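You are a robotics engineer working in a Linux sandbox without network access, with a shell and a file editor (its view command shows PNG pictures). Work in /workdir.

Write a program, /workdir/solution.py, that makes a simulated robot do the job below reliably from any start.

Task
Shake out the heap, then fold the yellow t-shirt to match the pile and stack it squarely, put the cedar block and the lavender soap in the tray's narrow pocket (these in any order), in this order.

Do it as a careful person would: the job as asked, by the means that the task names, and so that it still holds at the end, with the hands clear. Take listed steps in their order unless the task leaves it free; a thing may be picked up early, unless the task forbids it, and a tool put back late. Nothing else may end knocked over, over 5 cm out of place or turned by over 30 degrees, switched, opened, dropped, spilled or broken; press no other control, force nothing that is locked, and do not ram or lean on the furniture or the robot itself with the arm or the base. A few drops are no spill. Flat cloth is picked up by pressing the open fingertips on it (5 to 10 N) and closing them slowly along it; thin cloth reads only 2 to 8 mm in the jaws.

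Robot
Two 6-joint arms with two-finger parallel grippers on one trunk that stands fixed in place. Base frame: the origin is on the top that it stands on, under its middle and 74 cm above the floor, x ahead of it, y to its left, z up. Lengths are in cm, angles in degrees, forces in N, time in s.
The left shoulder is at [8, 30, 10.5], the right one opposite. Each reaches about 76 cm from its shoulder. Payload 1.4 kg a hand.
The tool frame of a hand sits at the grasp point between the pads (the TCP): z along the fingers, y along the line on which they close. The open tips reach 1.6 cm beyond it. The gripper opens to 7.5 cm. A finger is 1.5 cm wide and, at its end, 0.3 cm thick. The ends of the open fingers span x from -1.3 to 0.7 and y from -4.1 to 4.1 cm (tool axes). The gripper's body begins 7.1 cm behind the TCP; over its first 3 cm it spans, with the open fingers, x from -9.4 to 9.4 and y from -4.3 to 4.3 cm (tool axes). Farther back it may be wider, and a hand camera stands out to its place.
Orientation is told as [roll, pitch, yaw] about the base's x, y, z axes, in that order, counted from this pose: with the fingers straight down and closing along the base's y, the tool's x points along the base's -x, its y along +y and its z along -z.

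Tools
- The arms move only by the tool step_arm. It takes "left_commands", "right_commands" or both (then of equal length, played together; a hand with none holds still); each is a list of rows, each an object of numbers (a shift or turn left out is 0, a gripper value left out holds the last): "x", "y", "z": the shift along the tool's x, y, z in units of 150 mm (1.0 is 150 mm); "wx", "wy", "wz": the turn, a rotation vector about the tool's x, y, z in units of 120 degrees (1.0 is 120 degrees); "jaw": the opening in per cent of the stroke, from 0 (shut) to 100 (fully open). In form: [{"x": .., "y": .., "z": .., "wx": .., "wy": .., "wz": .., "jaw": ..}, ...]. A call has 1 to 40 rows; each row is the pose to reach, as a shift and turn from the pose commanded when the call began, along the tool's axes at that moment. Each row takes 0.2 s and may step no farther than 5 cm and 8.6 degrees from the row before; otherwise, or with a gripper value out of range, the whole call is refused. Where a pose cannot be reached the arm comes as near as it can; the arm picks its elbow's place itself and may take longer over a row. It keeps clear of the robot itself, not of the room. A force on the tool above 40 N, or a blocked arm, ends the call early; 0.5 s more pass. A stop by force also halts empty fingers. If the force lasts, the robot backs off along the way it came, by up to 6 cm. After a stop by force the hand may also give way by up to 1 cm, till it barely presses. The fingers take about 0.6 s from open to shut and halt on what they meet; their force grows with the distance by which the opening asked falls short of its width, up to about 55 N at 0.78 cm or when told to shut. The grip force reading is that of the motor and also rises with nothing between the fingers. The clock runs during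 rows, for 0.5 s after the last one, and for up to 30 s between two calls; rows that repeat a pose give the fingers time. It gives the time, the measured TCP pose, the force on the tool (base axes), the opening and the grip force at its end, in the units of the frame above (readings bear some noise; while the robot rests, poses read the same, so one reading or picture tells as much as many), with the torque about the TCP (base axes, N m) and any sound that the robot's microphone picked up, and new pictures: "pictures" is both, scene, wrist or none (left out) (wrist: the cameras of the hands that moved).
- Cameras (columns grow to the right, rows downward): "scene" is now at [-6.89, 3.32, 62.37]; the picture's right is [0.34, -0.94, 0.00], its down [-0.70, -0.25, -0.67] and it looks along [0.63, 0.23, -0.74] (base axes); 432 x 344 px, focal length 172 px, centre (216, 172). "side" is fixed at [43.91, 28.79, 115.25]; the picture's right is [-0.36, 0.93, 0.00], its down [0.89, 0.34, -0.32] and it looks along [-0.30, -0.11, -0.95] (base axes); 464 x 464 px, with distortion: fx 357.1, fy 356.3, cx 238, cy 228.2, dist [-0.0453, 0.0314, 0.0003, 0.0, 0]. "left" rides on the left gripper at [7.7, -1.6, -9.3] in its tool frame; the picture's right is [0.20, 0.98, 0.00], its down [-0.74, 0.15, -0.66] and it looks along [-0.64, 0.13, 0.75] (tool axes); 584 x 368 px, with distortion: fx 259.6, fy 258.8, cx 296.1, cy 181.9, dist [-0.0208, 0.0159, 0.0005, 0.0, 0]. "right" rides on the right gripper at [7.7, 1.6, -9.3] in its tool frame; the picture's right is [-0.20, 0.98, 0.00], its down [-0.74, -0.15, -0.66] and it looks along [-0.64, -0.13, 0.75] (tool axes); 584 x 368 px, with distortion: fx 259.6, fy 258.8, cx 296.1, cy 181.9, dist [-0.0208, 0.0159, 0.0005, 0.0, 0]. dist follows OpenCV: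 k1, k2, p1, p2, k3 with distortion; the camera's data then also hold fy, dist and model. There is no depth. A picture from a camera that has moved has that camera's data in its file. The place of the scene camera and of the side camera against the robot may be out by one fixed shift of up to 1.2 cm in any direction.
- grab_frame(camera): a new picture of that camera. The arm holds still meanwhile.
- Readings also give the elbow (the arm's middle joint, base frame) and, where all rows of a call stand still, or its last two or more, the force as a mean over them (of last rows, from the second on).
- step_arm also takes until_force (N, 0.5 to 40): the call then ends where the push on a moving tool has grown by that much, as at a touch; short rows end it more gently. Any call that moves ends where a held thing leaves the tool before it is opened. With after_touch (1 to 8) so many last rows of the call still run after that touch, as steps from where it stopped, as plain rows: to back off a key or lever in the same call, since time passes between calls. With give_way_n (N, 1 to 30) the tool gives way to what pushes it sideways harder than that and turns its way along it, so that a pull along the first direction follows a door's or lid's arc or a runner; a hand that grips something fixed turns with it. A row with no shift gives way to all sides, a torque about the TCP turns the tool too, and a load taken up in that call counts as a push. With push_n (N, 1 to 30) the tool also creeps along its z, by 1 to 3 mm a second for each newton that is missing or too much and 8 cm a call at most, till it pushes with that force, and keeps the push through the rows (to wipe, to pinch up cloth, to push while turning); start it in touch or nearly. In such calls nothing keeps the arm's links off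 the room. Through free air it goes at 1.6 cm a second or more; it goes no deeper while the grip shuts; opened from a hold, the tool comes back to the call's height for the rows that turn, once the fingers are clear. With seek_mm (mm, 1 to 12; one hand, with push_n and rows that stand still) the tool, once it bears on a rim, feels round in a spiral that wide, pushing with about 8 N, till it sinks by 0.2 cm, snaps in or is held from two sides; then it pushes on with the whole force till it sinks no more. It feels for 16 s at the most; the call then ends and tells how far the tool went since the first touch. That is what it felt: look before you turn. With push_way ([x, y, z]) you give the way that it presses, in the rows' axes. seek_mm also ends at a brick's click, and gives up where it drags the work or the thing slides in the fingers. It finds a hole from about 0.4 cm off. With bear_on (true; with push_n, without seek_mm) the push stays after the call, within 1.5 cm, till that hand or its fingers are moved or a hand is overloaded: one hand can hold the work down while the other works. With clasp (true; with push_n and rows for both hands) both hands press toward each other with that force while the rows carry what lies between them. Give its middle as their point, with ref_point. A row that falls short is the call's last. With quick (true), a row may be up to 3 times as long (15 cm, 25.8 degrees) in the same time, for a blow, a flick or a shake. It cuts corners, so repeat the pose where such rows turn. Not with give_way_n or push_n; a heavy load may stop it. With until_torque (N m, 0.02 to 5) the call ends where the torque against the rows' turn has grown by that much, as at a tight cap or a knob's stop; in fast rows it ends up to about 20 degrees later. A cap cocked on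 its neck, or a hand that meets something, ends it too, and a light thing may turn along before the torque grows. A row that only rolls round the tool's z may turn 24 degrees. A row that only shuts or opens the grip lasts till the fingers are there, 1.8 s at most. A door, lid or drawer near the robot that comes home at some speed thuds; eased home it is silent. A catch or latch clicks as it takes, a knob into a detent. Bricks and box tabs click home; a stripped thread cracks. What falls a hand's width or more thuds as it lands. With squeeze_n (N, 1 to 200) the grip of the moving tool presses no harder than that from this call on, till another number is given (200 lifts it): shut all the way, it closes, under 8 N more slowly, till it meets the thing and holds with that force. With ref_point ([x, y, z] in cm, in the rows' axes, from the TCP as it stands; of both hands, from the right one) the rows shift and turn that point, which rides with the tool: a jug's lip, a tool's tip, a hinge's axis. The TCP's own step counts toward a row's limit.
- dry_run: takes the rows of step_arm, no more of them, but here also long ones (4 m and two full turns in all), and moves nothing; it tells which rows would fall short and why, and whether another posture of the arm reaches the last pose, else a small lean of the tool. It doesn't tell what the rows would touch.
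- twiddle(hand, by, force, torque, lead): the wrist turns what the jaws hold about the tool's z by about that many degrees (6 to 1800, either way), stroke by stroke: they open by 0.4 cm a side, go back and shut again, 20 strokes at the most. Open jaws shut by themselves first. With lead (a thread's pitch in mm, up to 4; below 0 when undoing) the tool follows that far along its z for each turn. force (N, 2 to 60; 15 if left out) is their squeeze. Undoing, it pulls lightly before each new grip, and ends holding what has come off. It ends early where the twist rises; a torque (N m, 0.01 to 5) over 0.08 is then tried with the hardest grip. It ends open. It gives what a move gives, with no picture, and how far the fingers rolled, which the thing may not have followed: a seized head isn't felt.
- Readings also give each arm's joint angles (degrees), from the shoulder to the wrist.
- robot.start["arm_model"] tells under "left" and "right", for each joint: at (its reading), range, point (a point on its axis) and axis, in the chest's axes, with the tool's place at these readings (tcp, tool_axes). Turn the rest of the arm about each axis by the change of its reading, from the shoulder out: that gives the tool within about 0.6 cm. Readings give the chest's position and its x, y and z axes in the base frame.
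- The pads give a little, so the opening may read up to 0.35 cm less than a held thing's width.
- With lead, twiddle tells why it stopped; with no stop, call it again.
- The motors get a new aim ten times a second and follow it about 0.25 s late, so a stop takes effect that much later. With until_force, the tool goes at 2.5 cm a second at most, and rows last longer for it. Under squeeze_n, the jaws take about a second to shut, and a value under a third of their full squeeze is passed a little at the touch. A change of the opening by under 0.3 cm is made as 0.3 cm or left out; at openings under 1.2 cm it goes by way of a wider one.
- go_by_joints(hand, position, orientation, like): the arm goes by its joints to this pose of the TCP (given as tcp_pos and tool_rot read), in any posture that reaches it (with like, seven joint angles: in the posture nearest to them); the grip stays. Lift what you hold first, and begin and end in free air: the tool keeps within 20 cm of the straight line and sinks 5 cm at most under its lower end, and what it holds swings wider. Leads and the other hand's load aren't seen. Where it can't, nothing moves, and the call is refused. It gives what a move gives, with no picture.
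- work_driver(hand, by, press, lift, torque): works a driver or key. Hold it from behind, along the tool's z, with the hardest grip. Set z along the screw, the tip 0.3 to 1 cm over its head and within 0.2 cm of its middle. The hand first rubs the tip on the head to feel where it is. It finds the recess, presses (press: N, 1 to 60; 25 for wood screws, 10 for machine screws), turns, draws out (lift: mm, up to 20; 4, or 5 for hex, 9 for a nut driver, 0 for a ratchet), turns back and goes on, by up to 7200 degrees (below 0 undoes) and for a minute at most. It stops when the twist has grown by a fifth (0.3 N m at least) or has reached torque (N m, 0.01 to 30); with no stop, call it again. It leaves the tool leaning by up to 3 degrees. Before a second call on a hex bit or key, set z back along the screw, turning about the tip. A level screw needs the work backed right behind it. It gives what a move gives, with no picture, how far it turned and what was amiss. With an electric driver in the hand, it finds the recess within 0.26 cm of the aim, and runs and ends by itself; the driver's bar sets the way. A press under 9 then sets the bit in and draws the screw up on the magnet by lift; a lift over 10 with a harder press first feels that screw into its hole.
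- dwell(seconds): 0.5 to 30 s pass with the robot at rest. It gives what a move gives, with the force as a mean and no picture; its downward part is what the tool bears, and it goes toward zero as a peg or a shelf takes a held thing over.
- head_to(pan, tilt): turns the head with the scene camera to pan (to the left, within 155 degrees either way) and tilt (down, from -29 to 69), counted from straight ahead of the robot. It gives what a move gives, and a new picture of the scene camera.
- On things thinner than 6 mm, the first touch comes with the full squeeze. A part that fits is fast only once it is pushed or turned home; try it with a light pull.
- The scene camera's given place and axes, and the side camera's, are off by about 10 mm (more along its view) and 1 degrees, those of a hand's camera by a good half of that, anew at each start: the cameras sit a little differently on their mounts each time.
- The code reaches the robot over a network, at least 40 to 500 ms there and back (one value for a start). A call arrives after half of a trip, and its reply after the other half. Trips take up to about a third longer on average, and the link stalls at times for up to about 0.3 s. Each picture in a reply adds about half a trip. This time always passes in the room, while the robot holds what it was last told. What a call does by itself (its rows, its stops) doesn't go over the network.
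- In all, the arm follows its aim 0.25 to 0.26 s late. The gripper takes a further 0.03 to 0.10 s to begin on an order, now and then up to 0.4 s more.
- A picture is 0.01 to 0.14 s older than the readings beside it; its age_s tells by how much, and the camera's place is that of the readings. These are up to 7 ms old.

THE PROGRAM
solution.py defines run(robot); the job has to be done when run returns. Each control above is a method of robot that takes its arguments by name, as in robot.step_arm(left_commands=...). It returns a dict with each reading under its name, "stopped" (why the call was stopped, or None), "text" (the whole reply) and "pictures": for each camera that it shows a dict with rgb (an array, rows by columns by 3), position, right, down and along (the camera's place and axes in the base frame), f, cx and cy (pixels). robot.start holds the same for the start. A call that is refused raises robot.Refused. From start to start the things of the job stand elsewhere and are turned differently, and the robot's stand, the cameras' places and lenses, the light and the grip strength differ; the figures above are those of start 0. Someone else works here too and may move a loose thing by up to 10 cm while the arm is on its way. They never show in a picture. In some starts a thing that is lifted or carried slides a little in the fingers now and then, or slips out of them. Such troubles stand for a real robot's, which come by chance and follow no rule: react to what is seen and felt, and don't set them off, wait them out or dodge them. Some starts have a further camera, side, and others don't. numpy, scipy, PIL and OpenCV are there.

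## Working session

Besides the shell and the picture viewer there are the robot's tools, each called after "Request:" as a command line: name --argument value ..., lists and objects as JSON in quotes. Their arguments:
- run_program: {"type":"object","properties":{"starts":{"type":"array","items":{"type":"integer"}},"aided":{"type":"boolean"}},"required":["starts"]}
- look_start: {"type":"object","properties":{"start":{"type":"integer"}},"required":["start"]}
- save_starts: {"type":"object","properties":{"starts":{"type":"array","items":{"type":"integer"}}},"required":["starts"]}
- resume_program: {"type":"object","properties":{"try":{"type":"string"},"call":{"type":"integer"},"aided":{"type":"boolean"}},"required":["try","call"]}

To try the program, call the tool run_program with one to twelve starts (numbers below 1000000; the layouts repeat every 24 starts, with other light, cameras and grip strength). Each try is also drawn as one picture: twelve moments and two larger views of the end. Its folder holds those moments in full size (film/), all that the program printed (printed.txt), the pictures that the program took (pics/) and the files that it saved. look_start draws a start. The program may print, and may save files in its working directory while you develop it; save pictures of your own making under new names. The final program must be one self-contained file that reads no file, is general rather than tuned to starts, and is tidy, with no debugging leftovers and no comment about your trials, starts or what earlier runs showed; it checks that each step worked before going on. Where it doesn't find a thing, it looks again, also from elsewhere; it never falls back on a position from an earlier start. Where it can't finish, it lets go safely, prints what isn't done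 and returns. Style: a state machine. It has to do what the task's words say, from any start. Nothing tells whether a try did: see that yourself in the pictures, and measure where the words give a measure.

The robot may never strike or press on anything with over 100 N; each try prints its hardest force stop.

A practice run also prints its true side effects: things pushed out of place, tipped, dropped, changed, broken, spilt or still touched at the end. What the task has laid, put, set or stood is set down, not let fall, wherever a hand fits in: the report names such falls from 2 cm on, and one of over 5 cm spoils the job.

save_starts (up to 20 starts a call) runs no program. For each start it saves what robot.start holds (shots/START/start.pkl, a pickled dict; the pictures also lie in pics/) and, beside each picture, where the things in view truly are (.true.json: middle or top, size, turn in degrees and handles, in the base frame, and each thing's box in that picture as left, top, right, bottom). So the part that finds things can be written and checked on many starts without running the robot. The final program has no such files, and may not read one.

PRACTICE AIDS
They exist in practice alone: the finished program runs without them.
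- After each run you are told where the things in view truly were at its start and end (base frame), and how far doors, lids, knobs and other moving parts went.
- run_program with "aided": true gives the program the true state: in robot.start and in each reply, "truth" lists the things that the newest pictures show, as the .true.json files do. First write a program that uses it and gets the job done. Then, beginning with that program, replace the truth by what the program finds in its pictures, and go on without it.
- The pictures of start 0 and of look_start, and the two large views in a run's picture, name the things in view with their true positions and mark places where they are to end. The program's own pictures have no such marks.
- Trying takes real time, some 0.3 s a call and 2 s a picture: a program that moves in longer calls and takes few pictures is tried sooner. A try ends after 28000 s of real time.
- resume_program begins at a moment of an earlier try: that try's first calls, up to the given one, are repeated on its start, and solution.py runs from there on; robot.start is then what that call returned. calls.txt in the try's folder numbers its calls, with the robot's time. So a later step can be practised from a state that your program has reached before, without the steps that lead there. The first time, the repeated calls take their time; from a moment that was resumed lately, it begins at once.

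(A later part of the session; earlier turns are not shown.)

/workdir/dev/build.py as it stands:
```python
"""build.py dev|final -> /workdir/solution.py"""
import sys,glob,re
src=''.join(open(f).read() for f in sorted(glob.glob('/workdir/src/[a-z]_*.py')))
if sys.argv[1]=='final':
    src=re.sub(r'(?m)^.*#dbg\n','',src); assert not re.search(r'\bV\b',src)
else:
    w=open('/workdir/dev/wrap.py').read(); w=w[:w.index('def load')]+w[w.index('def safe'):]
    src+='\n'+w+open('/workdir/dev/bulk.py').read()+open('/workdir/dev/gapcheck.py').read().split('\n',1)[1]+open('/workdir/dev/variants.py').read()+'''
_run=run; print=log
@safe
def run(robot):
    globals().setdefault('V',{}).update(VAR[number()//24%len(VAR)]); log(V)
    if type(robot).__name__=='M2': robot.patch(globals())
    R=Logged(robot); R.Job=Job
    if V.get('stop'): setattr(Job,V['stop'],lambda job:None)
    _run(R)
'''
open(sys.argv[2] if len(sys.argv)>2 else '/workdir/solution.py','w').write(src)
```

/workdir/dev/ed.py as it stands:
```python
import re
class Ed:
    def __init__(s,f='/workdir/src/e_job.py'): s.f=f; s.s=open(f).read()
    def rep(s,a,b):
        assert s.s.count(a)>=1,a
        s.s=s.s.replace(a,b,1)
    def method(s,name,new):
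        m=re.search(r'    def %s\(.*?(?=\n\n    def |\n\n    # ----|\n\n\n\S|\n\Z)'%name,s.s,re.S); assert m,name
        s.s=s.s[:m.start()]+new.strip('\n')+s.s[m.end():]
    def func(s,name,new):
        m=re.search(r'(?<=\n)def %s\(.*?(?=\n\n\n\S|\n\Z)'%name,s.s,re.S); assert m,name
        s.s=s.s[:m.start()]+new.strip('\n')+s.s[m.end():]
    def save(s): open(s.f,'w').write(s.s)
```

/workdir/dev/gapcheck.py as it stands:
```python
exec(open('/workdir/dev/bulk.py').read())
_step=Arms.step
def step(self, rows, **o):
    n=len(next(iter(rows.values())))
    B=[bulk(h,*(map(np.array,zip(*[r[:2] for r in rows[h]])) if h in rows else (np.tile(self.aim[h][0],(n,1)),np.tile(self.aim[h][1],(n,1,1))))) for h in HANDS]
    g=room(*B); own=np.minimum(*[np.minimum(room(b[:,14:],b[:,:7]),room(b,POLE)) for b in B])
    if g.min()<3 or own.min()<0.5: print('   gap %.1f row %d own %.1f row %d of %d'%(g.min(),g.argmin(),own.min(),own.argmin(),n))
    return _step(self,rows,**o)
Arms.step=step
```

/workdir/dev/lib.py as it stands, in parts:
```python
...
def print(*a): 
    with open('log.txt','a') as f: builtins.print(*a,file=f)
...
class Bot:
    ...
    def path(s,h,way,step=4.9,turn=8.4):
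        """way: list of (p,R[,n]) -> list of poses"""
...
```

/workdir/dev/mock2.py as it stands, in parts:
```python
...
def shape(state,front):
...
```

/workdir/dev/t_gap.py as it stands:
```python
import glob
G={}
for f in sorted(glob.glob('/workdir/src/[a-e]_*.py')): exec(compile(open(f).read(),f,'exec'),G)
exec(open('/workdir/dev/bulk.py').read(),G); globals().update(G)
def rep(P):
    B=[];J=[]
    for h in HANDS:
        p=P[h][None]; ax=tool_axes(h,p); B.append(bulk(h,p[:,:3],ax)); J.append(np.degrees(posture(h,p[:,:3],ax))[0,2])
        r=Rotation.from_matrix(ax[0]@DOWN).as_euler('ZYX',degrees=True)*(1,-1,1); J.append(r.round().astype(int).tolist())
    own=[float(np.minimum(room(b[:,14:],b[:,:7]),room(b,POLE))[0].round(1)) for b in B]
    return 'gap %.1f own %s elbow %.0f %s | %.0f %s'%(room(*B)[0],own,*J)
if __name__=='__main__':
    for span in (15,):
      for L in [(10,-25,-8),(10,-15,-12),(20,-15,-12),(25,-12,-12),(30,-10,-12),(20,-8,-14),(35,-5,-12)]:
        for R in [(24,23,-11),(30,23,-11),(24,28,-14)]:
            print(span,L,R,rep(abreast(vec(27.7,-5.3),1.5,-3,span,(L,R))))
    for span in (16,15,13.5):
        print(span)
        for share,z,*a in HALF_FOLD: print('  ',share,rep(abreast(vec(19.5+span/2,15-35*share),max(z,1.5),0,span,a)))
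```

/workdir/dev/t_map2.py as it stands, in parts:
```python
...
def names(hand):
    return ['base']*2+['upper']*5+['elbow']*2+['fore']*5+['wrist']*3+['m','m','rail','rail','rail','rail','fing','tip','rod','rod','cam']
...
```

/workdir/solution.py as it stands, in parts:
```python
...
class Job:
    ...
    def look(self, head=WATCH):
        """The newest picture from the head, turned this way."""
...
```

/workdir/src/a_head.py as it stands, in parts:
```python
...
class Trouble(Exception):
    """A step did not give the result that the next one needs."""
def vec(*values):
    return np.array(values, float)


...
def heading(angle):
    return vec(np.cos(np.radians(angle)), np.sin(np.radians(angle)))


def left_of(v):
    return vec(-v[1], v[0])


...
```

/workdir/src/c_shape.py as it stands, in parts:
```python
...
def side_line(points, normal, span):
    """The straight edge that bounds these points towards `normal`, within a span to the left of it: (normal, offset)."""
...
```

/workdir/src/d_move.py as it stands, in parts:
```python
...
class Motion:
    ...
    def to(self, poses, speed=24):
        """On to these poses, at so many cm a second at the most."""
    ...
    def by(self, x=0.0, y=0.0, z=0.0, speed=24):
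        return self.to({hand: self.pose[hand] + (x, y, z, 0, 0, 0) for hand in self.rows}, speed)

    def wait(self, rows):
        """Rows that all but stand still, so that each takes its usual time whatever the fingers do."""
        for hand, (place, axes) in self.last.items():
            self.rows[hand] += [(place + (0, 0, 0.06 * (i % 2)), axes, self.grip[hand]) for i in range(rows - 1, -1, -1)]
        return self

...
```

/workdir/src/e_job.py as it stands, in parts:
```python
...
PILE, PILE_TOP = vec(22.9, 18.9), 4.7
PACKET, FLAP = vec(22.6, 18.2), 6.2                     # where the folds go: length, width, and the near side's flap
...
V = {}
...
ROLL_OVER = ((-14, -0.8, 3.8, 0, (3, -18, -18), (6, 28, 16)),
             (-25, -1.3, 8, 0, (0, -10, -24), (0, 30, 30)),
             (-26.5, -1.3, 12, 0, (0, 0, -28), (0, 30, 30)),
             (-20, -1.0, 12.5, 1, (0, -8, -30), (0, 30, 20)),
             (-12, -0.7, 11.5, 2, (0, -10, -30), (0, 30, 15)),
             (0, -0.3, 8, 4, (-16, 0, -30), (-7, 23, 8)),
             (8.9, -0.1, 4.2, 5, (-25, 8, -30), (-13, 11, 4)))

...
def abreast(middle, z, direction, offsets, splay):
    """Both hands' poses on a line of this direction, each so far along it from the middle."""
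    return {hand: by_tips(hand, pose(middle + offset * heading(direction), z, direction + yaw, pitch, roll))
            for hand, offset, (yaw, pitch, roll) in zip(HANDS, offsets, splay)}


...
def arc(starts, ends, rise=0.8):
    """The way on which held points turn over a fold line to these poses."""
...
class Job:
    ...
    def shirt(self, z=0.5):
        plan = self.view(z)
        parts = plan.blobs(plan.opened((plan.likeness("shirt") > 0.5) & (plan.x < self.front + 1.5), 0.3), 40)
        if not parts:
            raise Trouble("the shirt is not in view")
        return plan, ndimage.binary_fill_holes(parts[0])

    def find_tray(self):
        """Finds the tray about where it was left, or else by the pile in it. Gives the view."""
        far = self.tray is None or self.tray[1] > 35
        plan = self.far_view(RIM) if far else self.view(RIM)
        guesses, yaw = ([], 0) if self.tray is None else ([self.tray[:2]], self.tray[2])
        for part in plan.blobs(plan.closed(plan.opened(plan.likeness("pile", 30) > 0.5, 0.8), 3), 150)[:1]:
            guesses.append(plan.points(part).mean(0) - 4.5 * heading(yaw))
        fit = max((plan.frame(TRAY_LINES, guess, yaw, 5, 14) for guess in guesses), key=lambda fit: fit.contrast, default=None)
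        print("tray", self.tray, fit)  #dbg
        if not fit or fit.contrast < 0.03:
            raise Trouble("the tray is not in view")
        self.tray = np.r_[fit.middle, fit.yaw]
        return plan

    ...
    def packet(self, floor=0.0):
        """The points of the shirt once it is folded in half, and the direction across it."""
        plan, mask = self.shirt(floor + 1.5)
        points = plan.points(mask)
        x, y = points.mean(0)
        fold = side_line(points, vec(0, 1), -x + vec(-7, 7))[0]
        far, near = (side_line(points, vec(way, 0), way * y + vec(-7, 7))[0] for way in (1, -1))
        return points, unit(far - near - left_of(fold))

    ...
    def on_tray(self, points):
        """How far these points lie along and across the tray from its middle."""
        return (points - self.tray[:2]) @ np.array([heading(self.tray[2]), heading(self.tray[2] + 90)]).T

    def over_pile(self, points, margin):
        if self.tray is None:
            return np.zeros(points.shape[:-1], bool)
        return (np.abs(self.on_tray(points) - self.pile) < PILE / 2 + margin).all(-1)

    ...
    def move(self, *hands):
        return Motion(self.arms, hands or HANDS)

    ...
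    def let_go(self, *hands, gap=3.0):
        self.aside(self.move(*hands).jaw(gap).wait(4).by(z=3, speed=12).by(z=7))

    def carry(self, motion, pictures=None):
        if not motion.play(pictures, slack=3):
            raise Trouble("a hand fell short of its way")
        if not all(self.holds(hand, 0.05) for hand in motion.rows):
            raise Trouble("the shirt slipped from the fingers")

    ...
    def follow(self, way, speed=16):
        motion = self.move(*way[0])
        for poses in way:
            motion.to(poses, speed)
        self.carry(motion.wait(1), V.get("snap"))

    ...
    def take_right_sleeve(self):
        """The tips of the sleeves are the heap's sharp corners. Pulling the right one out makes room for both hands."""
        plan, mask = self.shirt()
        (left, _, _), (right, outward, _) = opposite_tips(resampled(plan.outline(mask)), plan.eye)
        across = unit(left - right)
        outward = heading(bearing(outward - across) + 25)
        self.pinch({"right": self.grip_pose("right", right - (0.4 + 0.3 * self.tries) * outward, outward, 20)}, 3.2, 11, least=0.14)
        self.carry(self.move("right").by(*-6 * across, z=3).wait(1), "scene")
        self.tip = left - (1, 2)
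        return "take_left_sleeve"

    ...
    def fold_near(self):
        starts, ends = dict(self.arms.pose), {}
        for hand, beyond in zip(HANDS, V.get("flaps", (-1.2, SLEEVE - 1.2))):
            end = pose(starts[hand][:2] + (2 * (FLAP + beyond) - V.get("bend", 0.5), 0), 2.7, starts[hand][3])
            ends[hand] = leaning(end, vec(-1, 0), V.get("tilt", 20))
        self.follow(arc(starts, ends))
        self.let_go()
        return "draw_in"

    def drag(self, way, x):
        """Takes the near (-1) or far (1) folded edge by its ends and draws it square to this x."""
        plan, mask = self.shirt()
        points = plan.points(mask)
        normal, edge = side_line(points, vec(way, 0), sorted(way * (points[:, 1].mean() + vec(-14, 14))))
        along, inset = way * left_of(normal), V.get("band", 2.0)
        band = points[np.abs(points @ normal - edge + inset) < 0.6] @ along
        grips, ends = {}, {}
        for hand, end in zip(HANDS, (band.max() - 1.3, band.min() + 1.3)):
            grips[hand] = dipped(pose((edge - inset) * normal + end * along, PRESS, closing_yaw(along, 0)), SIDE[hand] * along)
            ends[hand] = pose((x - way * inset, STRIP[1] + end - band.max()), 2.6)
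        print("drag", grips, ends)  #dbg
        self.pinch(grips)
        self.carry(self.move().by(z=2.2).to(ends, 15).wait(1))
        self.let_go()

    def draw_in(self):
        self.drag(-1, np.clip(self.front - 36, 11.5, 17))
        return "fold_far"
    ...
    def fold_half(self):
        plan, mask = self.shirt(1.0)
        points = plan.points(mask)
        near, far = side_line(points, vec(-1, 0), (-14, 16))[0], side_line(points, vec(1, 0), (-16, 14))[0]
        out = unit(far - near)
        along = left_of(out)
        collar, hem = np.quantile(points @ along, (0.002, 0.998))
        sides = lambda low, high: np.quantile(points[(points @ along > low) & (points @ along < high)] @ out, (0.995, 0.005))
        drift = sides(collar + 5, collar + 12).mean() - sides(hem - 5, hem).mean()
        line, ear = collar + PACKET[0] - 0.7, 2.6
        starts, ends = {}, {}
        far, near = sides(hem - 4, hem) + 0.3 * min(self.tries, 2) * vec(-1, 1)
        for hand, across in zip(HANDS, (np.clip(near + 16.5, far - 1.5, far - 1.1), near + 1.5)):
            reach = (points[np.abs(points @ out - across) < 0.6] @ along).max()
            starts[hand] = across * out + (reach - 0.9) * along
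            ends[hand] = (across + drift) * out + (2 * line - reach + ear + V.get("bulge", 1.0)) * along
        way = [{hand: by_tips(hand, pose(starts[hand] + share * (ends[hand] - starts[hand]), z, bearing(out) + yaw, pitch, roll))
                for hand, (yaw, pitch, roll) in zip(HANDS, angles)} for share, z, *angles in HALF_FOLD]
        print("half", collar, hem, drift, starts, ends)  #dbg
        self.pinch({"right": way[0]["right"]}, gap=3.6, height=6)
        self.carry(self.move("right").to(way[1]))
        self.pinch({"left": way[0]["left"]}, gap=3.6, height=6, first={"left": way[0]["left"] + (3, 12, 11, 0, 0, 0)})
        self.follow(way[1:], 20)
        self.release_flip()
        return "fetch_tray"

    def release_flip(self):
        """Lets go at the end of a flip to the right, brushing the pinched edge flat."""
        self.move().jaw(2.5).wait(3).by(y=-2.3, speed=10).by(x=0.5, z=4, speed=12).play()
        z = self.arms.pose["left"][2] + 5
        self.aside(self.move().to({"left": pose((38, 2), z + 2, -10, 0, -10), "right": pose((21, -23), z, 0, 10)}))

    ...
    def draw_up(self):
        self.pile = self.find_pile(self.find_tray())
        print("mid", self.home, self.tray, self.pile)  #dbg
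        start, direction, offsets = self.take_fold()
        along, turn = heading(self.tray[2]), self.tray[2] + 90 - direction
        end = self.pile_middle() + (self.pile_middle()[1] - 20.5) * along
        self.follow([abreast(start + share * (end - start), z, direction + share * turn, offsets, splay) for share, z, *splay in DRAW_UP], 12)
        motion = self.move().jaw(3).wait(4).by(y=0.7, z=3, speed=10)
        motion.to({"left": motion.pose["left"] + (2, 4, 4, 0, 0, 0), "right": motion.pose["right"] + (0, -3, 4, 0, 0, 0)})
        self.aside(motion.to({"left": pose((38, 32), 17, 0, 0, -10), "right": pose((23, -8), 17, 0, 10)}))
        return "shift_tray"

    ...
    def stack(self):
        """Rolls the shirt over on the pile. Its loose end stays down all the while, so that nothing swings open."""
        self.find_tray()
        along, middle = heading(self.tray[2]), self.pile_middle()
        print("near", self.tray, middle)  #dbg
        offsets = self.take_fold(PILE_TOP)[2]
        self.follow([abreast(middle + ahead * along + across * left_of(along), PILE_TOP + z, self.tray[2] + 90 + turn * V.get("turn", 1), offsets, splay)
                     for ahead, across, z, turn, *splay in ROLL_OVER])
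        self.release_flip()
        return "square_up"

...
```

```bash
cd /workdir/dev; cat > /tmp/e5.py <<'EOF'
import sys; sys.path.insert(0,'/workdir/dev')
from ed import Ed
e=Ed()
e.rep('''        self.follow(arc(starts, ends))
        self.let_go()
        return "draw_in"''','''        self.follow(arc(starts, ends))
        self.let_go()
        if self.cloth()[:, 0].min() < starts["left"][0] - 3:
            raise Trouble("the near side did not stay folded")
        return "draw_in"''')
e.rep('''    def find_tray(self):''','''    def cloth(self, z=0.5):
        plan, mask = self.shirt(z)
        return plan.points(mask)

    def find_tray(self):''')
e.rep('''        plan, mask = self.shirt(floor + 1.5)
        points = plan.points(mask)
''','''        points = self.cloth(floor + 1.5)
''')
e.rep('''        plan, mask = self.shirt()
        points = plan.points(mask)
        normal, edge = side_line(points, vec(way, 0)''','''        points = self.cloth()
        normal, edge = side_line(points, vec(way, 0)''')
e.rep('''        self.carry(self.move().by(z=2.2).to(ends, 15).wait(1))
        self.let_go()
''','''        self.carry(self.move().by(z=2.2).to(ends, 15).wait(1))
        self.let_go()
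        if abs(np.quantile(self.cloth()[:, 0], 0.5 + 0.49 * way) - x) > 3.5:
            raise Trouble("the shirt did not follow")
''')
e.rep('''        plan, mask = self.shirt(1.0)
        points = plan.points(mask)
''','''        points = self.cloth(1.0)
''')
e.rep('''        self.release_flip()
        return "fetch_tray"''','''        self.release_flip()
        if np.ptp(self.cloth(1.5) @ along) > PACKET[0] + 8:
            raise Trouble("the hem did not stay folded over")
        return "fetch_tray"''')
e.rep('''        return "shift_tray"''','''        if not self.over_pile(self.cloth(PILE_TOP).mean(0), -2):
            raise Trouble("the shirt did not come onto the pile")
        return "shift_tray"''')
e.rep('return "square_up"','return "check_stack"')
e.method('square_up','''
    def check_stack(self):
        self.find_tray()
        points = self.on_tray(self.cloth(PILE_TOP + 0.9)) - self.pile
        along, across = points.T  #dbg
        ends = lambda values: np.quantile(values, (0.003, 0.997)).round(1) if len(values) else None  #dbg
        print("square", ends(along), ends(across), [ends(across[np.abs(along - at) < 1.5]) for at in (-7, 0, 7)], [ends(along[np.abs(across - at) < 1]) for at in (-6, 0, 6)])  #dbg
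        off = np.abs(np.quantile(points, (0.003, 0.997), axis=0) - np.outer((-0.5, 0.5), PILE)).max()
        print("The shirt's edges lie within %.1f cm of the pile's." % off)
        if off <= 2.5:
            self.done.add("shirt")
        return "return_tray"
''')
e.rep('''(0, -0.3, 8, 4, (-16, 0, -30), (-7, 23, 8))''','''(0, -0.3, 8, 4, (-12, 0, -30), (-3, 23, 8))''')
e.rep('''(8.9, -0.1, 4.2, 5, (-25, 8, -30), (-13, 11, 4))''','''(8.9, -0.1, 4.2, 5, (-20, 8, -30), (-8, 11, 4))''')
e.rep('turn * V.get("turn", 1)','turn')
e.save()
EOF
python3 /tmp/e5.py
cat > /tmp/g.py <<'EOF'
import sys; sys.path.insert(0,'/workdir/dev')
from t_gap import *
off=vec(9.1-2.5,-9.1+1.4)
for yaw,mid in((-92,vec(28.2,-7.1)),(-91,vec(28.8,-7.6))):
  al=heading(yaw)
  for a,c,z,t,*s in ROLL_OVER:
    print(a,'new',rep(abreast(mid+a*al+c*left_of(al),4.7+z+.8,yaw+90+t,off,s)))
    if t>3:
        print(a,'old',rep(abreast(mid+a*al+c*left_of(al),4.7+z+.8,yaw+90,off,s)))
        print(a,'abs',rep(abreast(mid+a*al+c*left_of(al),4.7+z+.8,yaw+90+t,off,vec(*s)-(t,0,0))))
EOF
python3 /tmp/g.py
```

```text
-14 new gap 4.4 own [12.8, 6.2] elbow 57 [1, -18, -18] | 93 [4, 28, 16]
-25 new gap 5.5 own [9.5, 12.7] elbow 68 [-2, -10, -24] | 74 [-2, 30, 30]
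-26.5 new gap 5.2 own [9.3, 14.6] elbow 69 [-2, 0, -28] | 59 [-2, 30, 30]
-20 new gap 5.7 own [10.1, 11.3] elbow 61 [-1, -7, -30] | 63 [-1, 30, 20]
-12 new gap 5.3 own [13.2, 8.1] elbow 56 [0, -10, -30] | 80 [0, 30, 15]
0 new gap 4.4 own [17.4, 10.6] elbow 46 [-10, 0, -30] | 101 [-1, 23, 8]
0 old gap 4.4 own [16.2, 9.8] elbow 39 [-14, 0, -30] | 100 [-5, 23, 8]
0 abs gap 5.1 own [16.2, 10.1] elbow 41 [-14, 0, -30] | 101 [-5, 23, 8]
8.9 new gap 3.7 own [20.0, 7.5] elbow 31 [-17, 8, -30] | 113 [-5, 11, 4]
8.9 old gap 3.9 own [18.7, 8.8] elbow 23 [-22, 9, -31] | 113 [-10, 11, 4]
8.9 abs gap 4.8 own [18.2, 8.3] elbow 22 [-22, 8, -30] | 113 [-10, 11, 4]
-14 new gap 4.4 own [13.0, 6.3] elbow 56 [2, -18, -18] | 95 [5, 28, 16]
-25 new gap 6.2 own [9.7, 12.3] elbow 68 [-1, -10, -24] | 76 [-1, 30, 30]
-26.5 new gap 5.6 own [9.6, 14.1] elbow 69 [-1, 0, -28] | 62 [-1, 30, 30]
-20 new gap 5.7 own [10.3, 11.1] elbow 60 [0, -8, -30] | 65 [0, 30, 20]
-12 new gap 5.3 own [13.5, 8.4] elbow 55 [1, -10, -30] | 82 [1, 30, 15]
0 new gap 4.4 own [17.5, 11.6] elbow 44 [-9, 0, -30] | 102 [0, 23, 8]
0 old gap 4.4 own [16.3, 10.8] elbow 36 [-13, 0, -30] | 101 [-4, 23, 8]
0 abs gap 5.1 own [16.3, 11.1] elbow 38 [-13, 0, -30] | 101 [-4, 23, 8]
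8.9 new gap 3.7 own [19.8, 7.0] elbow 26 [-16, 8, -30] | 113 [-4, 11, 4]
8.9 old gap 4.0 own [19.3, 8.3] elbow 23 [-21, 10, -32] | 112 [-9, 11, 4]
8.9 abs gap 5.0 own [18.9, 7.8] elbow 23 [-21, 9, -31] | 113 [-9, 11, 4]
```

```bash
cd /workdir/dev; sed -i 's/(0, -0.3, 8, 4, (-12, 0, -30), (-3, 23, 8))/(0, -0.3, 8, 4, (-13, 0, -30), (-5, 23, 8))/; s/(8.9, -0.1, 4.2, 5, (-20, 8, -30), (-8, 11, 4))/(8.9, -0.1, 4.2, 5, (-22, 8, -30), (-11, 11, 4))/' ../src/e_job.py; cat > variants.py <<'EOF'
VAR=[dict(), dict(flaps=(-2.1,8.2))]
EOF
python3 build.py dev; cd ..; ls out/rec; for f in 36.9 51.9; do FRONT=$f REC=/workdir/out/rec/x.pkl python3 dev/mock2.py 0; grep "^[a-z_]*: \|^Not\|^The\|Trace\|Error\|^lean\|^floor" /tmp/mock_start0/log.txt | cut -c1-160; done
```

```text
x.pkl
x36.9.pkl
x51.5.pkl
y.pkl
mock time 236.9
draw_in: the shirt did not follow
draw_in: the shirt did not follow
draw_in: the shirt did not follow
draw_in: the shirt did not follow
floor -0.09435993385999364
floor -0.09315239857203128
Not done: the shirt is not in its place.
mock time 340.5
fold_near: the near side did not stay folded
fold_near: the near side did not stay folded
fold_near: the near side did not stay folded
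fold_near: the near side did not stay folded
floor -0.09435993385999364
floor -0.09315239857203128
Not done: the shirt is not in its place.
```

```bash
cd /workdir/dev; cat mock2.py; cat wrap.py
```

```text
"""Mock with drawn pictures: python3 mock2.py START  (checks logic, row limits, reach)"""
import sys; sys.path.insert(0,'/workdir/dev')
from mock import *
import cv2, cam
def shape(state,front):
    hx=min(front-5,37)
    if state in('take_right_sleeve','take_left_sleeve'): return [(30,12),(34,6),(36,0),(30,-8),(26,-3),(24,4)]
    if state=='take_hem': return [(hx,20.6),(hx,-10.6),(hx-18,-10.6),(hx-18,-17),(hx-24,-15),(hx-24,24),(hx-18,26),(hx-18,20.6)]
    if state=='spread': return [(x,y-5) for x,y in shape('fold_near',front)]
    if state=='fold_near': return [(15,23.5),(15,-3),(9,-6),(9,-13),(15,-16),(26,-19),(36,-19),(46,-16),(54,-13),(52,-6),(46.3,-3),(46.3,23.5)]
    if state=='draw_in': return [(21,23.5),(21,-17),(26,-19),(36,-19),(46,-16),(54,-13),(52,-6),(46.3,-3),(46.3,23.5)]
    g=float(np.clip(front-36,11.5,17)); dy=float(os.environ.get('DY',0))-3.5; a=min(18,front-21.1)+float(os.environ.get('DX',0))
    if state=='fold_far': return [(g,20+dy),(g,-20+dy),(g+5,-22+dy),(g+15,-22+dy),(g+25,-19+dy),(g+34,-12+dy),(g+29,-4+dy),(g+25.3,-4.5+dy),(g+25.3,20+dy)]
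    strip=lambda g,h:[(g,h+dy),(g,-20+dy),(g+4,-22+dy),(g+15,-22+dy),(g+19,-20+dy),(g+19,h+dy)]
    if state=='draw_out': return strip(g,20)
    if state=='fold_half': return strip(a,20)
    if state in('fetch_tray','draw_up'): return strip(a,-1)
    if state in('stack','square_up'): return strip(a+1.5,-1)
class M2(Mock):
    def __init__(s,i):
        Mock.__init__(s,i); s.pic=cam.load('/workdir/runs/009_start13/pics/003_scene.png')
    def patch(s,G):
        J=G['Job']; Box=G['Box']; view=J.view; T={t['name']:t for t in s.start['truth']}
        tray=[t for n,t in T.items() if n=='drawer tray'][0]; s.tray=np.r_[tray.get('centre',tray.get('top'))[:2],2.]; s.things={'block':np.array([30,-20.]),'soap':np.array([20,-22.])}
        def v(job,*a,**k):
            fr=sys._getframe(1);names=[]
            while fr:
                if fr.f_locals.get('self') is job: names.append(fr.f_code.co_name)
                fr=fr.f_back
            poly=shape('draw_out' if names[-1]=='fold_far' and job.visits['fold_far']>1 else names[-1],job.front); job.look()
            if poly:
                P=G['Picture'](s.pic,job.mount); im=s.pic['rgb'].copy()
                col=im[tuple(P.pixels([20,-12,0])[::-1].astype(int))].astype(float)
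                cv2.fillPoly(im,[P.pixels([(10,40,0),(52,40,0),(52,-40,0),(10,-40,0)]).astype(np.int32)],col.tolist())
                cv2.fillPoly(im,[(P.pixels(np.c_[poly,np.full(len(poly),.5)])*8).astype(np.int32)],np.clip(col*np.exp([.29,0,-.57])*1.2,0,255).tolist(),shift=3)
                job.arms.reading=dict(job.arms.reading,pictures={'scene':dict(s.pic,rgb=im)})
            return view(job,*a,**k)
        J.view=v
        if os.environ.get('FRONT'):
            cal=G['calibrate']; G['calibrate']=lambda d:(lambda r:(r[0],r[1],float(os.environ['FRONT']),r[3]))(cal(d))
        J.find_pile=lambda job,*a,**k: np.array([3.4,0])
        def ft(job):
            far=job.tray is None or job.tray[1]>35
            job.far_view(2.6) if far else job.look()
            job.tray=s.tray.copy()
        J.find_tray=ft
        slide=J.slide_tray
        def sl(job,places): slide(job,places); s.tray=np.array(places[-1],float)
        J.slide_tray=sl
        J.find=lambda job,name:(s.things[name],20)
        put=J.put
        def pt(job,hand,place,yaws): put(job,hand,place,yaws); s.things[s.held]=np.array(place,float)
        J.put=pt
        def small(plan,name,where): return [(0,sys._getframe(1).f_locals['spot'],20)]
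        G['small_things']=small; G['plate_holes']=lambda *a:None
        take=J.take
        def tk(job,hand,name,*a,**k):
            s.held=name
            try: return take(job,hand,name,*a,**k)
            except G['Trouble'] as e:
                if 'missed' not in str(e): raise
                return 90 if k.get('by_ends') else 0
        J.take=tk
        s.rec=[]; step=G['Arms'].step
        def st(arms,rows,**o):
            fr=sys._getframe(1);names=[]
            while fr:
                if type(fr.f_locals.get('self')) is J: names.append(fr.f_code.co_name)
                fr=fr.f_back
            for i in range(len(next(iter(rows.values())))): s.rec.append(('/'.join(names[::-1][:2]),[(rows[h][i] if h in rows else arms.aim[h])[:2] for h in G['HANDS']]))
            return step(arms,rows,**o)
        G['Arms'].step=st
        G['Plan'].greenest=lambda p,g=G['Plan'].greenest: g(p) if p.seen.any() else np.zeros(2)
    def reply(s,pics=()):
        s.st['stopped']=None
        r=Mock.reply(s,[p for p in pics if p!='scene'])
        if 'scene' in pics: r['pictures']['scene']=s.pic
        return r
    def grab_frame(s,camera): return {'pictures':s.reply([camera])['pictures'],'text':''}
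    def step_arm(s,**k):
        r=Mock.step_arm(s,**k); r['left_finger_force']=r['right_finger_force']=50; return r
    def dry_run(s,**k): return {'text':'ok'}
if __name__=='__main__':
    i=int(sys.argv[1]);d=f'/tmp/mock_start{i}';os.makedirs(d,exist_ok=True);os.chdir(d)
    if os.path.exists('log.txt'): os.remove('log.txt')
    m=M2(i);runpy.run_path(sys.argv[2] if len(sys.argv)>2 else '/workdir/solution.py')['run'](m);print('mock time',m.st['time_s'])
    if os.environ.get('REC'): pickle.dump(m.rec,open(os.environ['REC'],'wb'))
"""Development harness: logs calls and truth, takes side pictures."""
import glob,os,time,traceback,builtins,numpy as np
def log(*a):
    with open('log.txt','a') as f: builtins.print(*a,file=f)
def number(): return int(os.getcwd().split('start')[-1].split('_')[0])
class Logged:
    def __init__(s,r,side=True): s.r=r;s.start=r.start;s.Refused=r.Refused;s.n=0;s.t0=time.time();s.side=side;s.truth={};s.take(r.start);s.job=None
    def take(s,r):
        for t in r.get('truth') or []:
            if t['name']!='folded t-shirt' or t['centre'][2]>2.5: s.truth[t['name']]=t
    def __getattr__(s,name):
        def f(**k):
            r=getattr(s.r,name)(**k); s.n+=1; s.take(r)
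            import sys; fr=sys._getframe(1); names=[]
            while fr:
                if isinstance(fr.f_locals.get('self'),s.Job) and not fr.f_code.co_name.startswith('<'): names.append(fr.f_code.co_name)
                fr=fr.f_back
            if name=='dry_run':
                pass
                if 'fall short' in r['text']: log('   dry',' / '.join(l[:110] for l in r['text'].replace('hand would fall short','').replace('the arm would meet','').split('\n') if 'row' in l))
                return r
            line=f"[{s.n}] {name[:4]} {'/'.join(names[::-1])} t={r.get('time_s')} real={time.time()-s.t0:.0f}"+(' STOP:'+str(r['stopped']) if r.get('stopped') else '')
            for h in('left','right'):
                if k.get(h+'_commands') or k.get('hand')==h:
                    line+=f" | {h[0]} {np.round(r[h+'_tcp_pos'],1).tolist()} {np.round(r[h+'_tool_rot']).astype(int).tolist()} F{np.round(r[h+'_contact_force']).astype(int).tolist()} o{r[h+'_opening']} g{r[h+'_finger_force']:.0f}"
            if name!='grab_frame': log(line.replace(', ',','))
            for l in r.get('text','').split('\n'):
                if l and (not l.startswith(('taken','time_s','left','right','chest','head','stop')) or ' hand ' in l): log('   >',l[:260])
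            if s.side and 'scene' in r['pictures'] and s.n>4 and names[-1] not in('survey','clear_area'):
                r2=s.r.grab_frame(camera='side'); s.n+=1; s.take(r2)
                t=s.truth.get('yellow t-shirt')
                if t: log('   shirt',str([t.get('own_corners'),'neck',t.get('neck'),'open',t.get('lies_open'),'top',t.get('top_z')]).replace(' ',''))
            return r
        return f
def load(robot,**k):
    G={}
    for f in sorted(glob.glob('/workdir/src/[a-z]_*.py')): exec(compile(open(f).read(),f,'exec'),G)
    G['print']=log
    if type(robot).__name__=='M2': robot.patch(G)
    R=Logged(robot,**k); R.Job=G['Job']; return G,R
def safe(f):
    def g(robot):
        try: f(robot)
        except Exception as e: log(traceback.format_exc()); builtins.print('EXC',repr(e)[:200])
    return g
```

```bash
cd /workdir/dev; cat > /tmp/e6.py <<'EOF'
import sys; sys.path.insert(0,'/workdir/dev')
from ed import Ed
e=Ed('/workdir/dev/mock2.py')
e.rep("if state in('stack','square_up'): return strip(a+1.5,-1)","if state in('stack','check_stack'): return strip(a+1.5,-1)\n    if state=='up': return [(x,y+25) for x,y in strip(a,-1)]")
e.rep("poly=shape('draw_out' if names[-1]=='fold_far' and job.visits['fold_far']>1 else names[-1],job.front); job.look()",
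"""st=names[-1]
            if s.after==(st,job.visits[st]): st=dict(fold_near='draw_in',draw_in='fold_far',draw_out='fold_half',fold_half='fetch_tray',draw_up='up').get(st,st)
            elif st=='fold_far' and job.visits['fold_far']>1: st='draw_out'
            poly=shape(st,job.front); job.look()""")
e.rep("        J.view=v\n","""        J.view=v; s.after=None; carry=J.carry
        def ca(job,*a,**k):
            fr=sys._getframe(1)
            while fr:
                if fr.f_locals.get('self') is job: st=fr.f_code.co_name
                fr=fr.f_back
            s.after=(st,job.visits[st]); return carry(job,*a,**k)
        J.carry=ca
""")
e.save()
EOF
python3 /tmp/e6.py; cd ..; rm out/rec/*; for f in 36.9 51.9; do FRONT=$f REC=/workdir/out/rec/x$f.pkl python3 dev/mock2.py 0; grep "^[a-z_]*: \|^Not\|^The\|Trace\|Error\|^lean\|^floor" /tmp/mock_start0/log.txt | cut -c1-160; done; cp dev/probe_sol.py solution.py
```

```text
mock time 307.0
lean [ 15.82127136  -5.76542991   0.7         24.4891062   27.
lean [ 14.96858387  -5.4047272    5.1         24.60750499  27.
The shirt's edges lie within 7.0 cm of the pile's.
floor -0.09435993385999364
floor -0.09315239857203128
Not done: the shirt is not in its place.
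mock time 310.4
lean [ 18.00218324  -5.91239073   0.7         25.48792164  27.
lean [ 17.13202876  -5.19449924   5.1         24.          27.
The shirt's edges lie within 6.8 cm of the pile's.
floor -0.09435993385999364
floor -0.09315239857203128
Not done: the shirt is not in its place.
```

```bash
cd /workdir; head -2 solution.py; ls out/rec; ls runs | tail -3
```

```text
"""as solution.py: dry-runs the recorded mock paths in /workdir/out/rec/*.pkl"""
import sys; sys.path.insert(0,'/workdir/dev')
x36.9.pkl
x51.9.pkl
046_start463
046_start467
046_start475
```

Request:
run_program --starts '[0,24]' --aided true

```text
start 0: the program ran to its end; ended at 11 s after 27 calls; force stops 0; side effects: none; picture: runs/047_start0/film.png
truly, at the start (base frame, cm): yellow t-shirt middle [27.8, 14.9, 3.2], its own corners (two of the hem, then the upper outer ends) [[35.7, 15.4, 0.1], [28.5, 14.5, 0.1], [22.8, 24.7, 0.1], [33.3, 7.2, 0.1]], the middle of its top edge [19.4, 17.1, 0.5], 20% lying open; cedar block middle [36.3, -16.6, 1.0], turned 81.0 degrees; tray's narrow pocket top [16.3, 63.0, 0.4], turned 90.0 degrees; lavender soap middle [28.9, -13.7, 1.0], turned 62.0 degrees; folded t-shirt middle [33.9, 63.2, 3.6], turned 91.0 degrees; folded t-shirt middle [33.1, 63.1, 1.5], turned 89.0 degrees; drawer tray middle [30.5, 63.0, 1.3], turned 90.0 degrees
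truly, at the end (base frame, cm): yellow t-shirt middle [27.8, 14.9, 3.2], its own corners (two of the hem, then the upper outer ends) [[35.7, 15.4, 0.1], [28.5, 14.5, 0.1], [22.8, 24.7, 0.1], [33.3, 7.2, 0.1]], the middle of its top edge [19.4, 17.1, 0.5], 20% lying open; cedar block middle [36.3, -16.6, 1.0], turned 81.0 degrees; tray's narrow pocket top [16.3, 63.0, 0.4], turned 90.0 degrees; lavender soap middle [28.9, -13.7, 1.0], turned 62.0 degrees; folded t-shirt middle [33.9, 63.2, 3.6], turned 91.0 degrees; drawer tray middle [30.5, 63.0, 1.3], turned 90.0 degrees; folded t-shirt middle [33.1, 63.1, 1.5], turned 89.0 degrees

start 24: the program ran to its end; ended at 17 s after 28 calls; force stops 0; side effects: none; picture: runs/047_start24/film.png
truly, at the start (base frame, cm): yellow t-shirt middle [27.8, 14.9, 3.2], its own corners (two of the hem, then the upper outer ends) [[35.7, 15.4, 0.1], [28.5, 14.5, 0.1], [22.8, 24.7, 0.1], [33.3, 7.2, 0.1]], the middle of its top edge [19.4, 17.1, 0.5], 20% lying open; cedar block middle [36.3, -16.6, 1.0], turned 81.0 degrees; tray's narrow pocket top [16.3, 63.0, 0.4], turned 90.0 degrees; lavender soap middle [28.9, -13.7, 1.0], turned 62.0 degrees; folded t-shirt middle [33.9, 63.2, 3.6], turned 91.0 degrees; folded t-shirt middle [33.1, 63.1, 1.5], turned 89.0 degrees; drawer tray middle [30.5, 63.0, 1.3], turned 90.0 degrees
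truly, at the end (base frame, cm): yellow t-shirt middle [27.8, 14.9, 3.2], its own corners (two of the hem, then the upper outer ends) [[35.7, 15.4, 0.1], [28.5, 14.5, 0.1], [22.8, 24.7, 0.1], [33.3, 7.2, 0.1]], the middle of its top edge [19.4, 17.1, 0.5], 20% lying open; cedar block middle [36.3, -16.6, 1.0], turned 81.0 degrees; tray's narrow pocket top [16.3, 63.0, 0.4], turned 90.0 degrees; lavender soap middle [28.9, -13.7, 1.0], turned 62.0 degrees; folded t-shirt middle [33.9, 63.2, 3.6], turned 91.0 degrees; drawer tray middle [30.5, 63.0, 1.3], turned 90.0 degrees; folded t-shirt middle [33.1, 63.1, 1.5], turned 89.0 degrees
```

```bash
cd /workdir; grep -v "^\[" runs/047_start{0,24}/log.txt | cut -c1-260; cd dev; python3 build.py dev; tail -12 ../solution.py
```

```text
runs/047_start0/log.txt:done
runs/047_start24/log.txt:done
    return _step(self,rows,**o)
Arms.step=step
VAR=[dict(), dict(flaps=(-2.1,8.2))]

_run=run; print=log
@safe
def run(robot):
    globals().setdefault('V',{}).update(VAR[number()//24%len(VAR)]); log(V)
    if type(robot).__name__=='M2': robot.patch(globals())
    R=Logged(robot); R.Job=Job
    if V.get('stop'): setattr(Job,V['stop'],lambda job:None)
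    _run(R)
```

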